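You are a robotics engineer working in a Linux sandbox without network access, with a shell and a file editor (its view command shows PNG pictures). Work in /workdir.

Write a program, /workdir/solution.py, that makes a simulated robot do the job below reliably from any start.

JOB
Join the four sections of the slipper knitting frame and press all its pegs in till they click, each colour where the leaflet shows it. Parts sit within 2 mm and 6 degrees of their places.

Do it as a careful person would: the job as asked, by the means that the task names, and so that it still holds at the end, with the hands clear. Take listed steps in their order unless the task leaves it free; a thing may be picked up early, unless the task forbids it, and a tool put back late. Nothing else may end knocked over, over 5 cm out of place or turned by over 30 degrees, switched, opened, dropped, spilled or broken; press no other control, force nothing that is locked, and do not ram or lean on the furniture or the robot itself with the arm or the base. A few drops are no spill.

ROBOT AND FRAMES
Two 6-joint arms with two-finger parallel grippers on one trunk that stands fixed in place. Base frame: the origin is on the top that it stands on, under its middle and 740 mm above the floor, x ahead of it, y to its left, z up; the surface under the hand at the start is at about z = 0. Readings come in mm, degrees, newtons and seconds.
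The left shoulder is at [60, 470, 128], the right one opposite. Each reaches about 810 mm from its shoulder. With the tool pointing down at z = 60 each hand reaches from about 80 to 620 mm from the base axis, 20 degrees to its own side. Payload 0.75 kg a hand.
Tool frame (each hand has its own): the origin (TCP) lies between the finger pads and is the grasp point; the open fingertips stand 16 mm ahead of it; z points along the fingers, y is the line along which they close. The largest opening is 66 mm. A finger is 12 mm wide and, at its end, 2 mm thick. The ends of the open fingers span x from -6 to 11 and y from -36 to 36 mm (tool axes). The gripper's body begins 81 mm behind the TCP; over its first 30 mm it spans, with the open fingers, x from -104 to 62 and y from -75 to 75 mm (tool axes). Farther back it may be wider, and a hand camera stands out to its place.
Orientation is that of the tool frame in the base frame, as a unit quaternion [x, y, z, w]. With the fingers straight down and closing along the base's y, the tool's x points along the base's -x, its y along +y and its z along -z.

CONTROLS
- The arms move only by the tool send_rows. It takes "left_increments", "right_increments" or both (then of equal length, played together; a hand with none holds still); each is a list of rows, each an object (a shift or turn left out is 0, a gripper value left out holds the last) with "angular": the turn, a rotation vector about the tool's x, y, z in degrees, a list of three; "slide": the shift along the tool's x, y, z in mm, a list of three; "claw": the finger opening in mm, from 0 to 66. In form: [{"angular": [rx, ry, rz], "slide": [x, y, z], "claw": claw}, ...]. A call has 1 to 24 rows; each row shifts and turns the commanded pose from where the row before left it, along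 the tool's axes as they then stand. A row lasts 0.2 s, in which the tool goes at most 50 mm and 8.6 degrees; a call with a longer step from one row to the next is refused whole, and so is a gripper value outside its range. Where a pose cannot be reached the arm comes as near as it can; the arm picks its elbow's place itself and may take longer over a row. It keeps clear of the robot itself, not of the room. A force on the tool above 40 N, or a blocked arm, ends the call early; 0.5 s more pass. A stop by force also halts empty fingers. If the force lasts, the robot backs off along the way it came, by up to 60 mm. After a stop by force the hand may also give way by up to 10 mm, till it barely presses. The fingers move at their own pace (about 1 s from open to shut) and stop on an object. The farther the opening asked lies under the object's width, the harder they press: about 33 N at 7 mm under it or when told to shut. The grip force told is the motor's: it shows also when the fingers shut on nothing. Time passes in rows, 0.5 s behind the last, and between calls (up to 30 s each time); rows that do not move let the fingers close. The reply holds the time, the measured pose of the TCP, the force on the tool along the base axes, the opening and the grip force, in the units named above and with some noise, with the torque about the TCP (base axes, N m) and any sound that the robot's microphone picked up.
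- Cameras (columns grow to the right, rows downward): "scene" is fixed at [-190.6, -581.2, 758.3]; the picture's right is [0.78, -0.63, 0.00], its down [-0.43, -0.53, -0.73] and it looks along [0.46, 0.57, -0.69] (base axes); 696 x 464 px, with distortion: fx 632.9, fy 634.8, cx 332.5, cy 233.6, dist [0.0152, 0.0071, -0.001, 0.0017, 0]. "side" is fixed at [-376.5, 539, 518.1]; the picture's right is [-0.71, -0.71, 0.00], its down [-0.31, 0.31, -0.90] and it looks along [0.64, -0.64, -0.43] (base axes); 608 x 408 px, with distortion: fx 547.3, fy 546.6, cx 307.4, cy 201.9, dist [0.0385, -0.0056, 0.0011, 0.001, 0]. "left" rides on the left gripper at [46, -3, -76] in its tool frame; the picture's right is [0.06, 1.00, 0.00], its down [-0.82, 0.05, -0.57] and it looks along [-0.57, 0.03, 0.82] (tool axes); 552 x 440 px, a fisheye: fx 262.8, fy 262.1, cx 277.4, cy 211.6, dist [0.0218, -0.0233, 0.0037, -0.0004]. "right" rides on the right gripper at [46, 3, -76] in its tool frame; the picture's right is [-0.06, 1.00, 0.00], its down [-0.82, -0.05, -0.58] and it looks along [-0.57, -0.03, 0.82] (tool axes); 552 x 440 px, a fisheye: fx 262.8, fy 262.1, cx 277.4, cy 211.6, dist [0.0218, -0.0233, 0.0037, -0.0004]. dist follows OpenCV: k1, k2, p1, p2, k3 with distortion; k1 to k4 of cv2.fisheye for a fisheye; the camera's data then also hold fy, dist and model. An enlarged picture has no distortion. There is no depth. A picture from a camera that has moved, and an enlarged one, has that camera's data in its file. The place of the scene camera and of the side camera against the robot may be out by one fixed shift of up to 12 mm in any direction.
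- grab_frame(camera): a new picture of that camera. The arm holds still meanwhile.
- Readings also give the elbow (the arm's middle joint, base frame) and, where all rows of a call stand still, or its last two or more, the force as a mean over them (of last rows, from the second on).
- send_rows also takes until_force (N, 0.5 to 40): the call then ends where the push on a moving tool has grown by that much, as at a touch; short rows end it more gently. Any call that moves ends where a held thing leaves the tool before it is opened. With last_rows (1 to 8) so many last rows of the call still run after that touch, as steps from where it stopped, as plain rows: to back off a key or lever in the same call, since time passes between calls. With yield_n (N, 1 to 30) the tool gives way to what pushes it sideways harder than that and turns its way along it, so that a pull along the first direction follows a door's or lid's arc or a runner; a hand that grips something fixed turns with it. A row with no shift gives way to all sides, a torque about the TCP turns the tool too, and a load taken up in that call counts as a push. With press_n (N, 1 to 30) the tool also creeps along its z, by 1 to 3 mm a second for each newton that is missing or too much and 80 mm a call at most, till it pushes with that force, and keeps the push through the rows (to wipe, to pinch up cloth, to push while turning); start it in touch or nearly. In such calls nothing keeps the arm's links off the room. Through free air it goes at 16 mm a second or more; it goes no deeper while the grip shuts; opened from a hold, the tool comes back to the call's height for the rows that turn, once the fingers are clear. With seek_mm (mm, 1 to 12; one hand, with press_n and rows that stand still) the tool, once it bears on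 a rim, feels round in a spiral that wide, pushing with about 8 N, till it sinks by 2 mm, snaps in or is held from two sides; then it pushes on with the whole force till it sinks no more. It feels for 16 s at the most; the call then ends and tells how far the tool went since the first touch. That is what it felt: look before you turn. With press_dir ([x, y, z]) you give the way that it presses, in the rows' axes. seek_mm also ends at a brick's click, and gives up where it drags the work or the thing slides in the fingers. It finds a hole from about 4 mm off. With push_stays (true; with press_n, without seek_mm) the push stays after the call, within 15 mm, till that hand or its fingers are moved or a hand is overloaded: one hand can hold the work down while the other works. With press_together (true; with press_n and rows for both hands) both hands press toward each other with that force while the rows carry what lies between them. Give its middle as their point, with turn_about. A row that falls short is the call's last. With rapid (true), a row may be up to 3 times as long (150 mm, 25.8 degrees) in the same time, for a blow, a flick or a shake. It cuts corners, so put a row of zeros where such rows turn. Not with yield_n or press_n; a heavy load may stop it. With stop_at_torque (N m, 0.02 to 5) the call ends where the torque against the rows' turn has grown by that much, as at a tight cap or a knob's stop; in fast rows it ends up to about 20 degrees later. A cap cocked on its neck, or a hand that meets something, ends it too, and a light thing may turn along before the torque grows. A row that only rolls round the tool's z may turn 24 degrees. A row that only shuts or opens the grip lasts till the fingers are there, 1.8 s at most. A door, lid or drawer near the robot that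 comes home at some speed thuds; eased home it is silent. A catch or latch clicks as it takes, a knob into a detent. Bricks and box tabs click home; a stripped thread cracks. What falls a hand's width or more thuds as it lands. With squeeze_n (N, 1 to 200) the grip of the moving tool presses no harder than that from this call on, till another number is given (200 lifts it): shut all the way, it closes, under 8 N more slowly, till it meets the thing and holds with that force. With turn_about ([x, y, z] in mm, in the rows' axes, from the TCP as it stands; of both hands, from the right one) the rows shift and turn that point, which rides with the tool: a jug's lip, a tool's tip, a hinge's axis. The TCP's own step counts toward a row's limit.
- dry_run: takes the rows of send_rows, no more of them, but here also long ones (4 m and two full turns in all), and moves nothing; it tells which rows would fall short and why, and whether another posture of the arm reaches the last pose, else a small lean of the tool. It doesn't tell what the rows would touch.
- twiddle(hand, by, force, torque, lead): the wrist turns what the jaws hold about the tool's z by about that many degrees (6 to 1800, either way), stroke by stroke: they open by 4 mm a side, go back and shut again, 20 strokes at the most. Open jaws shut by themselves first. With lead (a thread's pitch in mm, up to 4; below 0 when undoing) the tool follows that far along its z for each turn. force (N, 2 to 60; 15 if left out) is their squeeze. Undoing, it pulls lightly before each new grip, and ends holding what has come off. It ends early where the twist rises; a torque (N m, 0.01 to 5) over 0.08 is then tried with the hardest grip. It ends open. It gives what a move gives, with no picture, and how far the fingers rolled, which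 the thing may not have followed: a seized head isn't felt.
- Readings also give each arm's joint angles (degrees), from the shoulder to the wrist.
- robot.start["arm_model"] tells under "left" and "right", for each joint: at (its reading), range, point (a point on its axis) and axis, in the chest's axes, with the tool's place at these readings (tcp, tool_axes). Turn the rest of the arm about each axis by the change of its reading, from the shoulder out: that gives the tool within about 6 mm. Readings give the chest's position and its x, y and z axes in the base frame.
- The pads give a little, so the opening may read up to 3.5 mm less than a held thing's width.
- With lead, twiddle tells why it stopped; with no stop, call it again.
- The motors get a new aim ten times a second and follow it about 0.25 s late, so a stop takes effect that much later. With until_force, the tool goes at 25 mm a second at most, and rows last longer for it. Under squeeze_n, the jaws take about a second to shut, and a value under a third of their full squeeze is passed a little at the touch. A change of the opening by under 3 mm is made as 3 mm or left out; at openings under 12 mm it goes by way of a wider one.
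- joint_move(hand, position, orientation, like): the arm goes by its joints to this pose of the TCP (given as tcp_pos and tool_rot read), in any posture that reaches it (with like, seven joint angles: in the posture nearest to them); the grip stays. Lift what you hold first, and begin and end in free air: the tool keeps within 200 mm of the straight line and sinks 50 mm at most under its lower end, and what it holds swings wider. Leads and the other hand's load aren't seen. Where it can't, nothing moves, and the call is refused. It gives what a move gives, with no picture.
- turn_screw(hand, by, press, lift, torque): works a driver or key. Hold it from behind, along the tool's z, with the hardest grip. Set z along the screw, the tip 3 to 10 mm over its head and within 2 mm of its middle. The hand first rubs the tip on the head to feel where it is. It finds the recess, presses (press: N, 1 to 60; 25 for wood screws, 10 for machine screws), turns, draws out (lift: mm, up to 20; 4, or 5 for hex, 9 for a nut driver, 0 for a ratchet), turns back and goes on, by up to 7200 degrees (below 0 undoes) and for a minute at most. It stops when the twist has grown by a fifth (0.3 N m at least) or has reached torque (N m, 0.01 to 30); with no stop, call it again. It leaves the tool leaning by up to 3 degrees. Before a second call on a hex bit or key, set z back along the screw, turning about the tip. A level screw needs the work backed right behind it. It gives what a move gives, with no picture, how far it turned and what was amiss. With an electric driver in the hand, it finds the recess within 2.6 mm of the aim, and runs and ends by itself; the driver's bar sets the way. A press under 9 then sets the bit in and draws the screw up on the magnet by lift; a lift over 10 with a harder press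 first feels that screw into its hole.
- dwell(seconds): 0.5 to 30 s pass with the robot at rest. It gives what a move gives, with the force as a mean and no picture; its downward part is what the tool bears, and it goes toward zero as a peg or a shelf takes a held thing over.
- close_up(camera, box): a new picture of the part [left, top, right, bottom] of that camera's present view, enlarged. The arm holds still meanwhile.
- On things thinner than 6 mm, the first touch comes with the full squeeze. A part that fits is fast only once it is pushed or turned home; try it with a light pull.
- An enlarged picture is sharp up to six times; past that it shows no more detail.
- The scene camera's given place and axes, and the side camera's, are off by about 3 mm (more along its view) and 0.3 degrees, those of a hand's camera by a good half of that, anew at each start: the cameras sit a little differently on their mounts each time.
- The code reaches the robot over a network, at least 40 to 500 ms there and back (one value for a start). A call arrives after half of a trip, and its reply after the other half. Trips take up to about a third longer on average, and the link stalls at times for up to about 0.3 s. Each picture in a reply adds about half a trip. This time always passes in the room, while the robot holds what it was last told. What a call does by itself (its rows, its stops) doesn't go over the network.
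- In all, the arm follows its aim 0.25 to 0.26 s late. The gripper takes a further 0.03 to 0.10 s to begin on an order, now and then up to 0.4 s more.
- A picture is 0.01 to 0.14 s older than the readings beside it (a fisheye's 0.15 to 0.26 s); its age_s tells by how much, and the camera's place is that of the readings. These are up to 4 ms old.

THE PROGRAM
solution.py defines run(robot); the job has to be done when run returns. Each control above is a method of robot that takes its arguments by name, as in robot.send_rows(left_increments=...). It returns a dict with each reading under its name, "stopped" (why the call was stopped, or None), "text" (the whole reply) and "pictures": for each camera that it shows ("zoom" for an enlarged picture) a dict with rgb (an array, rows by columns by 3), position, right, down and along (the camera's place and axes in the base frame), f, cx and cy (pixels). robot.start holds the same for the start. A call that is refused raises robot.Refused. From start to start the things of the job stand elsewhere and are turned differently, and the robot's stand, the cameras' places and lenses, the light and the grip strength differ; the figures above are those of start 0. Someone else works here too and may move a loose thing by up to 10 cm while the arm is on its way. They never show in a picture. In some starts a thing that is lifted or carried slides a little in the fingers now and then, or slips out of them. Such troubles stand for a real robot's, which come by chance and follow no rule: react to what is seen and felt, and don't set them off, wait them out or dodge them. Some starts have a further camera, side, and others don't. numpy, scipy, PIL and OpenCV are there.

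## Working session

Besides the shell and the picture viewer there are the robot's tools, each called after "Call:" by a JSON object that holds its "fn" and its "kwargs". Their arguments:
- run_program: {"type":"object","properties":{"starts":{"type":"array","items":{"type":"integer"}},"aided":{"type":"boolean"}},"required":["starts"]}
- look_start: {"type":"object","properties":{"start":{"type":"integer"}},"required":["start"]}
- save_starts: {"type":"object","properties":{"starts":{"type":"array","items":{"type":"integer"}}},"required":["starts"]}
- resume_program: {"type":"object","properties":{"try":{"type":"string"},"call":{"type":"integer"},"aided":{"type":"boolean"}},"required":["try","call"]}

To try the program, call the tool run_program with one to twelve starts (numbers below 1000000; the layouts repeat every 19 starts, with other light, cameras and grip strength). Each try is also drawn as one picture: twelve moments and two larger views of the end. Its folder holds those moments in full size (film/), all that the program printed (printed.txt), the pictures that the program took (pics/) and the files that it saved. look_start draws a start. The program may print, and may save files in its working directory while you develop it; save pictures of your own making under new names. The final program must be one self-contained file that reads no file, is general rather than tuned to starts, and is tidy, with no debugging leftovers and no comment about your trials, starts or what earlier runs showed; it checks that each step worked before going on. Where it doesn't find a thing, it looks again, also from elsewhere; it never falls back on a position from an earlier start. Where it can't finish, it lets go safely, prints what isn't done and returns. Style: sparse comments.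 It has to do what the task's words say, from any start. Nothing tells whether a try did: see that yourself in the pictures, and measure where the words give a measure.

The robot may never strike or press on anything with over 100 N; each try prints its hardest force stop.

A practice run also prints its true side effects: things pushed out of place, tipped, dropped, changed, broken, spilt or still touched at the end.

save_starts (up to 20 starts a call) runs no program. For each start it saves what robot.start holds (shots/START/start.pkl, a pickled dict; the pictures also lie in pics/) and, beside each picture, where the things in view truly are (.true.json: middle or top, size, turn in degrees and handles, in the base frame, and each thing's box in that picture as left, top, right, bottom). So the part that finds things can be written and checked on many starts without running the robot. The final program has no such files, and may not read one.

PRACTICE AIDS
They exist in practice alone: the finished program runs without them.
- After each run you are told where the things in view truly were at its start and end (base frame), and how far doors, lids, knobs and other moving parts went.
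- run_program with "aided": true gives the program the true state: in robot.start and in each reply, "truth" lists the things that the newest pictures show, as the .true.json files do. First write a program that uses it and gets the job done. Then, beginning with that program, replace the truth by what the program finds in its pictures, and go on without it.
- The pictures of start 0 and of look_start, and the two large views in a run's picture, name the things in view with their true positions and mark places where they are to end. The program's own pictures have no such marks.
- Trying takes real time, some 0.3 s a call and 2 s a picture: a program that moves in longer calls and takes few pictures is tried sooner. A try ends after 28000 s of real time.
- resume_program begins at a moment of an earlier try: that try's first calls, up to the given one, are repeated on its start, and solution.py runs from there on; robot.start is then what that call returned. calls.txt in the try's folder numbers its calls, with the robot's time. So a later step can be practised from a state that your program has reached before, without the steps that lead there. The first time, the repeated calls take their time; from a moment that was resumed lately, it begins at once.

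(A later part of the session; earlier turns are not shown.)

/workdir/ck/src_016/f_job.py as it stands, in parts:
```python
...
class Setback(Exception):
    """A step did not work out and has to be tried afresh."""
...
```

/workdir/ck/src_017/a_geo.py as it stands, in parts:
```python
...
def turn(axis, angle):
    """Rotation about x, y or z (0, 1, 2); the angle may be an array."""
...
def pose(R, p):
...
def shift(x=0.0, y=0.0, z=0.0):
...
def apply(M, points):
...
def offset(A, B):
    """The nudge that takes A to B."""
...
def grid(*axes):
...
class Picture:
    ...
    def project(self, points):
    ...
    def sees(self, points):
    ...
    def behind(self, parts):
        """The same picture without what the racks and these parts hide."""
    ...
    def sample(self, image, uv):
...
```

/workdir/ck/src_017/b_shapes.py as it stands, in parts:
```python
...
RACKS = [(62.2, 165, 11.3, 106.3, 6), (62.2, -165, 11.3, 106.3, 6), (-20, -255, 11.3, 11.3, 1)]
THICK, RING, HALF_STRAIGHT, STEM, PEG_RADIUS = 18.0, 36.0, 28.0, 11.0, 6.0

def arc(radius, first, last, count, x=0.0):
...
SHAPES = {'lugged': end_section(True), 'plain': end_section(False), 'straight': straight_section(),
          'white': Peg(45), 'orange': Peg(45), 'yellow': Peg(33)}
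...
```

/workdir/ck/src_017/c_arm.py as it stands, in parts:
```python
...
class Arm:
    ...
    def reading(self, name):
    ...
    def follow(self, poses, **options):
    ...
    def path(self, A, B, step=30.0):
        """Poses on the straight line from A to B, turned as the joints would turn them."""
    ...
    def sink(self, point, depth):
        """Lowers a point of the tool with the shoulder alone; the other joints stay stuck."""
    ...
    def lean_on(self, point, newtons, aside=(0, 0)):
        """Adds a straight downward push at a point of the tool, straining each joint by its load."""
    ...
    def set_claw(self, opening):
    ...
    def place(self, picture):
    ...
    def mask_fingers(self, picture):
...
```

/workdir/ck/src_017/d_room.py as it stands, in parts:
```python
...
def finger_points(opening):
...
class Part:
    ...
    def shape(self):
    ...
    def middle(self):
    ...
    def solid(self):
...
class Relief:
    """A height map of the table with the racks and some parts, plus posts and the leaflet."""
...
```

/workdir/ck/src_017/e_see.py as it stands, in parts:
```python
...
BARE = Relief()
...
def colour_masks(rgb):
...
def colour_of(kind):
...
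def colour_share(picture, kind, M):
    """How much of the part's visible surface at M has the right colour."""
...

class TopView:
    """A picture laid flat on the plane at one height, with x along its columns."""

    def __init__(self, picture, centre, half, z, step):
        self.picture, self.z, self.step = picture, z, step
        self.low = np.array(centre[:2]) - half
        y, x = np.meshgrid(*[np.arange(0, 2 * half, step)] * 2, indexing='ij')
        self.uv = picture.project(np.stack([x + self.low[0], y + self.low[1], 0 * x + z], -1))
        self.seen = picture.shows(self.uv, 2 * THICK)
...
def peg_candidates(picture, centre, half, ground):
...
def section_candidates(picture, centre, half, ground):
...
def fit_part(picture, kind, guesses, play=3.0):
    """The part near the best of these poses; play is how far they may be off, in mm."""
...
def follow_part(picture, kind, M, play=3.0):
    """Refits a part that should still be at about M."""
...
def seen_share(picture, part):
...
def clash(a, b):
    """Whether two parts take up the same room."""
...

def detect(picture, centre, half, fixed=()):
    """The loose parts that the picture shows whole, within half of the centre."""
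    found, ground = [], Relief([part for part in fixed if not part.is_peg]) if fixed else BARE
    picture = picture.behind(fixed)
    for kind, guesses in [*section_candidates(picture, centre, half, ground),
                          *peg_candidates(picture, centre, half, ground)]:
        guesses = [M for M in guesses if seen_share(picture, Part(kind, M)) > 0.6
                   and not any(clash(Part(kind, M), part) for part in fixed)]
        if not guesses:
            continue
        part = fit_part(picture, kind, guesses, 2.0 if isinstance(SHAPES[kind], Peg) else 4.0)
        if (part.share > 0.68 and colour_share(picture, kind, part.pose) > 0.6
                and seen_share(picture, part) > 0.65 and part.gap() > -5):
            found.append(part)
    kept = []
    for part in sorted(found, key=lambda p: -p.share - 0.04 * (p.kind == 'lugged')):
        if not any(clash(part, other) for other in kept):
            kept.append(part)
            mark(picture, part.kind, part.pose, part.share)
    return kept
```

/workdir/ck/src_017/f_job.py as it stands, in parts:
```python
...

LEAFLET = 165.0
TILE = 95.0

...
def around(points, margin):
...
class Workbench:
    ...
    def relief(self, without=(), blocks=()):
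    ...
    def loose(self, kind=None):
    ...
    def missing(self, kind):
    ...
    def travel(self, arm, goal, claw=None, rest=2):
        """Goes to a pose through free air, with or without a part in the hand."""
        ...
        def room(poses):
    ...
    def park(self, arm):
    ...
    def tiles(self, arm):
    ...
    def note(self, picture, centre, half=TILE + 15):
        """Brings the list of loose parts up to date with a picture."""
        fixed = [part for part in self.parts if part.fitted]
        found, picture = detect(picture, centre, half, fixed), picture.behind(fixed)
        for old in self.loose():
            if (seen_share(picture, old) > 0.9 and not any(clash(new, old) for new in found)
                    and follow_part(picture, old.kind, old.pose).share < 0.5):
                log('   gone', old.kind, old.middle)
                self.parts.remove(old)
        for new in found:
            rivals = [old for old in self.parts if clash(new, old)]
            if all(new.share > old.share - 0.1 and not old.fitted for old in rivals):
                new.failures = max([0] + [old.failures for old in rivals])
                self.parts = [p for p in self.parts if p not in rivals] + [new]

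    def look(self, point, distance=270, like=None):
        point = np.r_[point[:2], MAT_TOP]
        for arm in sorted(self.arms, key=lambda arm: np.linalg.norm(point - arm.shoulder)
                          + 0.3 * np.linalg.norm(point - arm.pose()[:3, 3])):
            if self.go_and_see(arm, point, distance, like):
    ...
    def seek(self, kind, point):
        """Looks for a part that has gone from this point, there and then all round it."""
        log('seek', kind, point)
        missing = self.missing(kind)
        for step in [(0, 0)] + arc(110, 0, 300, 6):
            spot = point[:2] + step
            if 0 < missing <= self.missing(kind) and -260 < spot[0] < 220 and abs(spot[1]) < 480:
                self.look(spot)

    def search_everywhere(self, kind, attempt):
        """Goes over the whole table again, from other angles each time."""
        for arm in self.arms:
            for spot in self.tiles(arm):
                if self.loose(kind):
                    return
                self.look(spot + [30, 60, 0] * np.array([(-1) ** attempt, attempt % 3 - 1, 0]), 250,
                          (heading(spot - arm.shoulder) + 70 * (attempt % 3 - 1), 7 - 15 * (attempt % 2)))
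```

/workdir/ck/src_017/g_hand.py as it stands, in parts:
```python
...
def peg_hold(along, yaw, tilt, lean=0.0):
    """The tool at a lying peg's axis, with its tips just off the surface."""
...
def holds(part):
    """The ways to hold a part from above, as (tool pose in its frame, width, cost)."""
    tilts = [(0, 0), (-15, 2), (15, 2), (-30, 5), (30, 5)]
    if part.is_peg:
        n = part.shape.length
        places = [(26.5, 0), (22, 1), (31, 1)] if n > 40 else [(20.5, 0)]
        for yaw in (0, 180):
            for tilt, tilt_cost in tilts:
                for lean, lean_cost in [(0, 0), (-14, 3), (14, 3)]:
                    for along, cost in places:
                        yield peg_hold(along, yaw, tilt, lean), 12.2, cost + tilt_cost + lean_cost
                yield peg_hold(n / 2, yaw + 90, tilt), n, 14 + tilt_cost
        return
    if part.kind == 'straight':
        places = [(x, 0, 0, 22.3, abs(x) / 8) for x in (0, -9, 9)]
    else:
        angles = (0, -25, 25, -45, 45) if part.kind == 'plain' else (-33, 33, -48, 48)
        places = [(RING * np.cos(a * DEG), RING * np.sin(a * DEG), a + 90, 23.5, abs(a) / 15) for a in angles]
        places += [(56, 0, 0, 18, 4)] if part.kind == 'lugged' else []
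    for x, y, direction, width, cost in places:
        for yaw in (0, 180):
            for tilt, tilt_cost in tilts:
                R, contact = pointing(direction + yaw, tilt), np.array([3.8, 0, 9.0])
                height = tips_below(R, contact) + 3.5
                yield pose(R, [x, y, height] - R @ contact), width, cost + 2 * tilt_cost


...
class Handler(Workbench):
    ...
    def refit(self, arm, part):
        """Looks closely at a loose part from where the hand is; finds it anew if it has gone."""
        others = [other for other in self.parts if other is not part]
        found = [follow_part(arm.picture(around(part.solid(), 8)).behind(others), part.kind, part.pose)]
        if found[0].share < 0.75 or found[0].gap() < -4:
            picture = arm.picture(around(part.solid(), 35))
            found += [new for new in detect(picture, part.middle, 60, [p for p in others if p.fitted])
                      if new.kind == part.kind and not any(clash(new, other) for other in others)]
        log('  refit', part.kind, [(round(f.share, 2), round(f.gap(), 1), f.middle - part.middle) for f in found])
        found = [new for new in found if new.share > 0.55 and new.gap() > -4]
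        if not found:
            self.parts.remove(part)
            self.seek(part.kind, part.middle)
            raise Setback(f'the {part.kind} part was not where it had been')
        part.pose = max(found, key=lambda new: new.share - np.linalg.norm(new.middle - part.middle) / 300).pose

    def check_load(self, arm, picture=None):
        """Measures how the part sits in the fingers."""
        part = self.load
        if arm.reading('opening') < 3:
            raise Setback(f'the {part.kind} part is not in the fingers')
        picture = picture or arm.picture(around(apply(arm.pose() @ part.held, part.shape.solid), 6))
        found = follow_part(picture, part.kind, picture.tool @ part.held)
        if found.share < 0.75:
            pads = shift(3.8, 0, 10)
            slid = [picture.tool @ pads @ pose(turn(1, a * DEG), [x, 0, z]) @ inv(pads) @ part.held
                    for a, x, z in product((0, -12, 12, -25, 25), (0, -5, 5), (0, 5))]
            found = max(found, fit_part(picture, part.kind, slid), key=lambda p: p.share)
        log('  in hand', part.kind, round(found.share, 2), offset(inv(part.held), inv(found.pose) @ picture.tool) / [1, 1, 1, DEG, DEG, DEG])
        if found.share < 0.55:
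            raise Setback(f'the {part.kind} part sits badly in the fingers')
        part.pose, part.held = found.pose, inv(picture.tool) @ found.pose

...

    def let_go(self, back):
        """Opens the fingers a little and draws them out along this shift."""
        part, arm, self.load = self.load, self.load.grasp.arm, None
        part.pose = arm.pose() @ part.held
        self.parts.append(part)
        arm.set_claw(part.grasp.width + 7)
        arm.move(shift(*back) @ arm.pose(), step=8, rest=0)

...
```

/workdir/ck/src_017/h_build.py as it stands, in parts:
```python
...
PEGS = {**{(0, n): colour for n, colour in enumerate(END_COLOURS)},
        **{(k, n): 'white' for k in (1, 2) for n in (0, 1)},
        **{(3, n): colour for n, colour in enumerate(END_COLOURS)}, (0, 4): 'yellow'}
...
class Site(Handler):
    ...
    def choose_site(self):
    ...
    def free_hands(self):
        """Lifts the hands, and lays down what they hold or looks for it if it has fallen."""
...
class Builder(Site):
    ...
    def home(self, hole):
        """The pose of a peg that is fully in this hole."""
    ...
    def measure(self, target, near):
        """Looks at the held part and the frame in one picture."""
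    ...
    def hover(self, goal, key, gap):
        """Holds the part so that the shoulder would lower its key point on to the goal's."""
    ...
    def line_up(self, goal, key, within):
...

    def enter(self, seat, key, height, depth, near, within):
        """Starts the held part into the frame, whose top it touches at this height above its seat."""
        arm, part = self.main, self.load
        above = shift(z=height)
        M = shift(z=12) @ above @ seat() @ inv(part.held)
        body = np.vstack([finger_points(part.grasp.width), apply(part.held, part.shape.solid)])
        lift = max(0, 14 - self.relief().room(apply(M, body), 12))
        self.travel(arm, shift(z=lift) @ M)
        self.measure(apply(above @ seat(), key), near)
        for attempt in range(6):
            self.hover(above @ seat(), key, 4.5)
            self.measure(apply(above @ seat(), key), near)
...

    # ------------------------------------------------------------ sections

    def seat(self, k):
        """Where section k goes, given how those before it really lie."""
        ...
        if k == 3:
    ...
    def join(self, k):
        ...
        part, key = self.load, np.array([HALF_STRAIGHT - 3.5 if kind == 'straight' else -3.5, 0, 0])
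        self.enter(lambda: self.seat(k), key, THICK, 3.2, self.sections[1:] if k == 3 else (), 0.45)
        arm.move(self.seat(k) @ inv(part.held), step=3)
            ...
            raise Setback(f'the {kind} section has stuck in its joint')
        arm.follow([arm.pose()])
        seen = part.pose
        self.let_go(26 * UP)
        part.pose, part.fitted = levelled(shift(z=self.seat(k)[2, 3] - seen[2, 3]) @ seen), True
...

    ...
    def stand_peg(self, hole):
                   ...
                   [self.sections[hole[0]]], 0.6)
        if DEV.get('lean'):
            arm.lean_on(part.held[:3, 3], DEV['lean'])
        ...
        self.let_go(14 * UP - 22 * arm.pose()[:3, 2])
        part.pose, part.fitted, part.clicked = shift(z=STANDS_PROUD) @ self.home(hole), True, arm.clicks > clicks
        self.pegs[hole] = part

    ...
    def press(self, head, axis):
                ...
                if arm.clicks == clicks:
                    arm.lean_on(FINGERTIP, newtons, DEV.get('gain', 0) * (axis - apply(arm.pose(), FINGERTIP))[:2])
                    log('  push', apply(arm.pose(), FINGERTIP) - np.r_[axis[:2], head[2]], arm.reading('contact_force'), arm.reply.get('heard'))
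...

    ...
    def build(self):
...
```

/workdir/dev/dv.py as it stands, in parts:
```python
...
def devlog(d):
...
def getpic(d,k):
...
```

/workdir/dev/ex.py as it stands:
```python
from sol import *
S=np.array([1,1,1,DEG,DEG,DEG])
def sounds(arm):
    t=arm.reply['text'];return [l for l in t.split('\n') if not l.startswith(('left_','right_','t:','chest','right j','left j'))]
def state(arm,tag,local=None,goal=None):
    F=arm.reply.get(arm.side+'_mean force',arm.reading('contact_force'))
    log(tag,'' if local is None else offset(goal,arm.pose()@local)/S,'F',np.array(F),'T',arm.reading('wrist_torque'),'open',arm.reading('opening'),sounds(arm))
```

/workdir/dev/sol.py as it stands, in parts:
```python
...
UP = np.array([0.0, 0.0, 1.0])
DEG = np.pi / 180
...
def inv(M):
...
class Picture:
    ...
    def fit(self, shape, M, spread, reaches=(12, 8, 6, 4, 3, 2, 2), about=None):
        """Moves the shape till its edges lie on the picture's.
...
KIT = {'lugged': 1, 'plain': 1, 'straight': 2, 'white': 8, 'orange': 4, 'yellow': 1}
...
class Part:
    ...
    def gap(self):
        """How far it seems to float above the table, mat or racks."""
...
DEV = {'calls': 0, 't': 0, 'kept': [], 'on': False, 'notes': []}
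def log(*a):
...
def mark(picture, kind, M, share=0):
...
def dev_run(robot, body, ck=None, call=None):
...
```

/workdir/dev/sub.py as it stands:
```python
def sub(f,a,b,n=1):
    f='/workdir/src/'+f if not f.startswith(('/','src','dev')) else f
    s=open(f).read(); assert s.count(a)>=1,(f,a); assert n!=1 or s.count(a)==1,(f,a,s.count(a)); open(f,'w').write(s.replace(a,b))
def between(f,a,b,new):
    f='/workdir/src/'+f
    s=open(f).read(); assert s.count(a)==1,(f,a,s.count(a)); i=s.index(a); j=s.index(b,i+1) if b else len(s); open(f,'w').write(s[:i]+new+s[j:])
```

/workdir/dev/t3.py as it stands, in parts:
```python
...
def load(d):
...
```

```bash
cd /workdir && cat > /tmp/p1.py <<'EOF'
from sub import *
# 1. lugged or plain
sub('e_see.py','''class TopView:''','''def end_kind(picture, M):
    """Which end section lies at M, by the colour where a lug would be; None if that is hidden."""
    x, y = grid(np.arange(55, 68, 2), (-5.5, 5.5))
    points = apply(M, np.c_[x, y, 0 * x + THICK - 1])
    seen = picture.sees(points)
    if seen.mean() < 0.6:
        return None
    teal = colour_masks(picture.sample(picture.smooth, picture.project(points)[None, seen]))['teal']
    return 'lugged' if teal.mean() > 0.7 else 'plain'


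class TopView:''')
between('e_see.py','def detect(','XXXX' and None,'''def fit_end(picture, part):
    """An end section as the kind that it really is, or None if the picture doesn't tell."""
    lugged, plain = (fit_part(picture, kind, [part.pose], 1.5) for kind in ('lugged', 'plain'))
    kind = end_kind(picture, lugged.pose)
    return kind and (lugged if kind == 'lugged' and lugged.share > plain.share - 0.07 else plain)


def plausible(picture, part):
    on_paper = part.kind == 'white' and part.middle[0] > LEAFLET
    return (part.share > (0.8 if on_paper else 0.68) and colour_share(picture, part.kind, part.pose) > 0.6
            and seen_share(picture, part) > 0.65 and part.gap() > -5)


def detect(picture, centre, half, known=()):
    """The parts, other than the known ones, that the picture shows whole within half of the centre."""
    found, ground = [], Relief([p for p in known if not (p.is_peg and p.fitted)]) if known else BARE
    picture = picture.behind(known)
    for kind, guesses in [*section_candidates(picture, centre, half, ground),
                          *peg_candidates(picture, centre, half, ground)]:
        guesses = [M for M in guesses if seen_share(picture, Part(kind, M)) > 0.6
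                   and not any(clash(Part(kind, M), part) for part in known)]
        if not guesses:
            continue
        part = fit_part(picture, kind, guesses, 2.0 if isinstance(SHAPES[kind], Peg) else 4.0)
        if colour_of(kind) == 'teal' and part.share > 0.5:
            part = fit_end(picture, part)
        if part and plausible(picture, part):
            found.append(part)
    kept = []
    for part in sorted(found, key=lambda p: -p.share):
        if not any(clash(part, other) for other in kept):
            kept.append(part)
            mark(picture, part.kind, part.pose, part.share)
    return kept
''')
sub('f_job.py','LEAFLET = 165.0\n','')
sub('b_shapes.py','THICK, RING, HALF_STRAIGHT','LEAFLET = 165.0\nTHICK, RING, HALF_STRAIGHT')
# 5. refit
between('g_hand.py','        found = [follow_part(arm.picture(around(part.solid(), 8))','        log(\'  refit\'','''        picture = arm.picture(around(part.solid(), 12 if part.is_peg else 24)).behind(others)
        found = [follow_part(picture, part.kind, part.pose)]
        if colour_of(part.kind) == 'teal' and end_kind(picture, found[0].pose) not in (None, part.kind):
            found[0].share = 0
        if found[0].share < 0.75 or found[0].gap() < -4:
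            picture = arm.picture(around(part.solid(), 35))
            for known in ([p for p in others if p.fitted], others):
                found += [new for new in detect(picture, part.middle, 60, known)
                          if new.kind == part.kind and not any(clash(new, other) for other in others)]
                if found[1:]:
                    break
''')
# 2. in hand
between('g_hand.py','        found = follow_part(picture, part.kind, picture.tool @ part.held)','        log(\'  in hand\'','''        guess = picture.tool @ part.held

        def worth(fit):
            return fit.share - min(0.12, np.linalg.norm(fit.pose[:3, 2] - guess[:3, 2]))

        found = max([fit_part(picture, part.kind, [guess], 0.8), follow_part(picture, part.kind, guess)], key=worth)
        if found.share < 0.75:
            pads = shift(3.8, 0, 10)
            slid = [picture.tool @ pads @ pose(turn(1, a * DEG), [x, 0, z]) @ inv(pads) @ part.held
                    for a, x, z in product((0, -12, 12, -25, 25, -38, 38), (0, -5, 5), (0, 5))]
            found = max(found, fit_part(picture, part.kind, slid), key=worth)
''')
sub('g_hand.py','''        if found.share < 0.55:
            raise Setback(f'the {part.kind} part sits''','''        if found.share < 0.55 or colour_share(picture, part.kind, found.pose) < 0.5:
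            raise Setback(f'the {part.kind} part sits''')
# 4. holds
between('g_hand.py','        places = [(26.5, 0), (22, 1)','    if part.kind == \'straight\':','''        places = [(26.5, 12.2, 0), (22, 12.2, 1), (31, 12.2, 1)] if n > 40 else [(20.5, 12.2, 0)]
        places += [(13, 12.2, 7), (n - 4, 12.2, 7), (5, 7.2, 9)]
        for yaw, (tilt, tilt_cost) in product((0, 180), tilts):
            for (along, width, cost), (lean, lean_cost) in product(places, [(0, 0), (-14, 3), (14, 3)]):
                yield peg_hold(along, yaw, tilt, lean), width, cost + tilt_cost + lean_cost
            for aside in (0, -2.5, 2.5):
                yield shift(y=aside) @ peg_hold(n / 2, yaw + 90, tilt), n, 14 + tilt_cost + abs(aside)
        return
''')
sub('g_hand.py','''    def let_go(self, back):''','''    def let_go(self, back, spare=7):''')
sub('g_hand.py','arm.set_claw(part.grasp.width + 7)','arm.set_claw(part.grasp.width + spare)')
# 6. seek
between('f_job.py','        missing = self.missing(kind)','    def search_everywhere','''        known = len(self.loose(kind))
        self.look(point)
        for spot in point[:2] + np.array(arc(110, 0, 300, 6)):
            if (self.missing(kind) > 0 and len(self.loose(kind)) <= known
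                    and -260 < spot[0] < 220 and abs(spot[1]) < 480):
                self.look(spot)

''')
sub('f_job.py','''                self.parts = [p for p in self.parts if p not in rivals] + [new]
''','''                self.parts = [p for p in self.parts if p not in rivals] + [new]
        for part in sorted(self.loose(), key=lambda p: p.share + (p in found) / 4):
            if self.missing(part.kind) < 0:
                log('   extra', part.kind, part.middle, part.share)
                self.parts.remove(part)
''')
# 3. entry
between('h_build.py','    def enter(self','    # ------------------------------------------------------------ sections','''    def ease_in(self, goal, key, near):
        """Pushes lightly on a part that seems to be starting in; says whether it is in."""
        arm, part = self.main, self.load
        pushes, enough = ((8, 5), 4) if part.is_peg else ((3, 3, 3), 2.5)
        for newtons in (0, *pushes):
            if newtons:
                arm.lean_on(apply(part.held, key), newtons)
            self.measure(apply(goal(), key), near)
            error = apply(goal(), key) - apply(part.pose, key)
            aside, depth = np.linalg.norm(error[:2]), error[2]
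            log('  entered?', newtons, -error, offset(goal(), part.pose)[3:] / DEG, arm.reading('contact_force'))
            if depth > enough or (depth < 0.6 and aside > 1.2):
                break
        return depth > 1.8 and aside < (4 if depth > 3 and pushed_back else 2.2)

    def enter(self, seat, key, height, depth, near, within):
        """Starts the held part into the frame, whose top it touches at this height above its seat."""
        arm, part = self.main, self.load

        def goal():
            return shift(z=height) @ seat()

        M = shift(z=12) @ goal() @ inv(part.held)
        body = np.vstack([finger_points(part.grasp.width), apply(part.held, part.shape.solid)])
        lift = max(0, 14 - self.relief().room(apply(M, body), 12))
        self.travel(arm, shift(z=lift) @ M)
        self.measure(apply(goal(), key), near)
        for attempt in range(6):
            self.hover(goal(), key, 4.5)
            self.measure(apply(goal(), key), near)
            dither = shift(*arc(0.35 * (attempt > 1), 0, 270, 4)[attempt % 4])
            self.line_up(dither @ goal(), key, within)
            point = apply(part.held, key)
            arm.sink(point, apply(arm.pose(), point)[2] - apply(goal(), key)[2] + depth)
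            if self.ease_in(goal, key, near):
                return
            arm.follow([shift(z=z) @ arm.pose() for z in (0, 4, 7)], rest=0)
        raise Setback(f'the {part.kind} part would not go in')

''')
sub('h_build.py',"(4 if depth > 3 and pushed_back else 2.2)","(4.5 if depth > 3 and part.is_peg else 2.2)")
sub('h_build.py','key, THICK, 3.2,','key, THICK, 4.5,')
between('h_build.py',"        if DEV.get('lean'):","        part.pose, part.fitted, part.clicked","""        arm.follow([arm.pose()])
        self.let_go(14 * UP - 22 * arm.pose()[:3, 2], 11)
""")
sub('h_build.py',"DEV.get('gain', 0) *","0.6 *")
EOF
PYTHONPATH=dev python /tmp/p1.py && ./build.sh && grep -n "depth > 3" src/h_build.py
```

```text
266:        return depth > 1.8 and aside < (4.5 if depth > 3 and part.is_peg else 2.2)
```

```bash
cd /workdir && cat > /tmp/p2.py <<'EOF'
from sub import *
between('h_build.py','    def build(self):',None,'''    def build(self):
        for arm in self.arms:
            if len(arm.sightings) < 8:
                self.attempt(self.survey, arm)
        if not self.sections:
            log({kind: self.missing(kind) for kind in KIT})
            self.choose_site()
        if all(self.attempt(self.add_section, k) for k in range(len(self.sections), 4)):
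            for hole in PEGS:
                if hole not in self.pegs or not self.pegs[hole].clicked:
                    self.attempt(self.fit_peg, hole)
            self.attempt(self.check_pegs)

    def stand_clear(self):
        if self.load or min(arm.pose()[2, 3] for arm in self.arms) < 90:
            self.free_hands()
        for arm in self.arms:
            self.park(arm)

    def undone(self):
        names = ['lugged end', 'first straight', 'second straight', 'plain end']
        return ([f'the {name} is not joined' for name in names[len(self.sections):]]
                + [f'the {colour} peg is not home in hole {n + 1} of the {names[k]}'
                   for (k, n), colour in PEGS.items() if (k, n) not in self.pegs or not self.pegs[k, n].clicked])


def run(robot):
    job = Builder(robot)
    job.build()
    job.attempt(job.stand_clear)
    print('Not done: ' + '; '.join(job.undone()) if job.undone() else 'The frame is joined and all pegs are home.')
''')
EOF
PYTHONPATH=dev python /tmp/p2.py && ./build.sh && cat > solution.py <<'EOF'
import sys; sys.path.insert(0,'/workdir/dev')
from ex import *
def body(robot,job):
    DEV['most']=10; DEV['until']=3500
    job=job or Builder(robot)
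    job.build(); job.attempt(job.stand_clear); print(job.undone()); log('DONE', job.undone())
def run(robot): dev_run(robot,body)
EOF
cd dev && cat > t19.py <<'EOF'
from dv import *
import time
# survey again on recorded pictures of a run
for d,ck in [(a.split(':')[0],int(a.split(':')[1])) for a in sys.argv[1:]]:
    D=devlog(d);job,_,_=pickle.load(open(f'{d}/ck_{ck:04d}.pkl','rb'));job.load=None
    old=job.parts;job.parts=[];t=time.time();n=0
    for arm in job.arms:
        ks=[k for k in D['kept'] if k['call']<=ck and k['side']==arm.side and k['data'].get('model')!='fisheye']
        for k,spot in zip(ks,job.tiles(arm)):
            p=getpic(d,k);arm.place(p);arm.reply=dict(arm.reply,**{arm.side+'_opening':66});arm.mask_fingers(p);job.note(p,spot);n+=1
    print(n,time.time()-t,{kind: job.missing(kind) for kind in KIT})
    for p in job.parts:
        o=min(old,key=lambda o:np.linalg.norm(o.middle-p.middle));print(p.kind,p.middle,round(p.share,2),round(p.gap(),1),'|',o.kind,(o.middle-p.middle),round(o.share,2))
EOF
ls ../runs/017_start8/ck* ../runs/017_start2/ck* | head -20; python t19.py ../runs/017_start8:$(ls ../runs/017_start8 | grep ck_ | head -1 | tr -dc 0-9) ../runs/017_start2:$(ls ../runs/017_start2 | grep ck_ | head -1| tr -dc 0-9)
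```

```text
../runs/017_start2/ck_0097.pkl
../runs/017_start2/ck_0257.pkl
../runs/017_start2/ck_0284.pkl
../runs/017_start2/ck_0349.pkl
../runs/017_start2/ck_0405.pkl
../runs/017_start2/ck_0437.pkl
../runs/017_start2/ck_0468.pkl
../runs/017_start2/ck_0498.pkl
../runs/017_start2/ck_0527.pkl
../runs/017_start2/ck_0600.pkl
../runs/017_start2/ck_0653.pkl
../runs/017_start2/ck_0708.pkl
../runs/017_start2/ck_0758.pkl
../runs/017_start8/ck_0094.pkl
../runs/017_start8/ck_0173.pkl
../runs/017_start8/ck_0237.pkl
../runs/017_start8/ck_0272.pkl
18 30.018166065216064 {'lugged': 0, 'plain': 0, 'straight': 0, 'white': 0, 'orange': 0, 'yellow': 0}
white [-86.92  27.54  15.64] 0.96 1.3 | white [0. 0. 0.] 0.96
plain [-15.27  70.71  17.47] 0.95 0.3 | plain [-0.   -0.   -0.02] 0.95
white [ 89.13 106.66  15.37] 0.99 1.0 | white [0. 0. 0.] 0.99
white [125.32 281.29  11.95] 0.81 1.9 | white [0. 0. 0.] 0.81
lugged [-123.01  189.84   15.48] 0.92 -0.9 | lugged [0.01 0.01 0.06] 0.92
white [ 27.72 323.99  13.6 ] 0.88 1.0 | white [0. 0. 0.] 0.88
orange [ 73.38 286.9   14.76] 0.92 0.7 | orange [0. 0. 0.] 0.92
yellow [  37.01 -101.6    14.84] 1.0 0.6 | yellow [0. 0. 0.] 1.0
white [102.71 -66.94  15.16] 0.99 1.1 | white [0. 0. 0.] 0.99
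white [105.46   4.89  14.33] 0.97 0.3 | white [0. 0. 0.] 0.97
straight [-76.05 -23.92  15.77] 0.93 -1.5 | straight [0. 0. 0.] 0.93
straight [ -85.   -119.49   16.15] 0.89 -1.3 | straight [0. 0. 0.] 0.89
orange [  10.06 -211.21   15.51] 0.99 1.3 | orange [0. 0. 0.] 0.99
orange [  32.86 -177.04   15.42] 0.99 1.2 | orange [0. 0. 0.] 0.99
white [  19.18 -144.37   16.02] 0.98 1.7 | white [0. 0. 0.] 0.98
white [  53.59 -373.19    4.87] 0.94 -1.4 | white [0. 0. 0.] 0.94
orange [ -58.3  -304.05   15.16] 0.98 1.0 | orange [0. 0. 0.] 0.98
18 33.922184467315674 {'lugged': 0, 'plain': 0, 'straight': 0, 'white': 0, 'orange': 0, 'yellow': 0}
white [105.69 -70.09  13.2 ] 0.98 -1.3 | white [0. 0. 0.] 0.98
lugged [-29.89 -20.96  15.81] 0.97 -2.3 | plain [ 1.64  4.39 -0.23] 0.93
white [34.35 47.62 13.56] 0.99 -0.4 | white [0. 0. 0.] 0.99
orange [-83.56 101.47  13.71] 0.94 -0.3 | orange [0. 0. 0.] 0.94
white [108.78 206.    13.77] 1.0 -0.3 | white [0. 0. 0.] 1.0
white [102.28 148.15  13.89] 1.0 -0.2 | white [0. 0. 0.] 1.0
orange [ 28.64 133.31  13.64] 1.0 -0.5 | orange [0. 0. 0.] 1.0
white [-68.87 134.46  12.68] 0.96 -1.7 | white [0. 0. 0.] 0.96
plain [-55.31 220.78  15.25] 0.95 -2.8 | plain [-0.02  0.    0.09] 0.96
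white [-55.05 293.76  13.4 ] 0.99 -0.7 | white [0. 0. 0.] 0.99
white [ 23.3  269.22  13.98] 0.99 -0.1 | white [0. 0. 0.] 0.99
straight [-110.49 -148.67   15.77] 0.84 -1.3 | straight [0. 0. 0.] 0.84
orange [  16.36 -233.41   15.12] 1.0 1.0 | orange [0. 0. 0.] 1.0
yellow [  41.97 -156.44   14.25] 1.0 0.2 | yellow [0. 0. 0.] 1.0
orange [ 164.1  -203.72    4.68] 0.84 -1.4 | orange [0. 0. 0.] 0.84
white [  94.1  -366.15    5.4 ] 0.89 -1.0 | white [0. 0. 0.] 0.89
straight [ -71.51 -325.68   15.48] 0.8 -1.5 | straight [0. 0. 0.] 0.8
```

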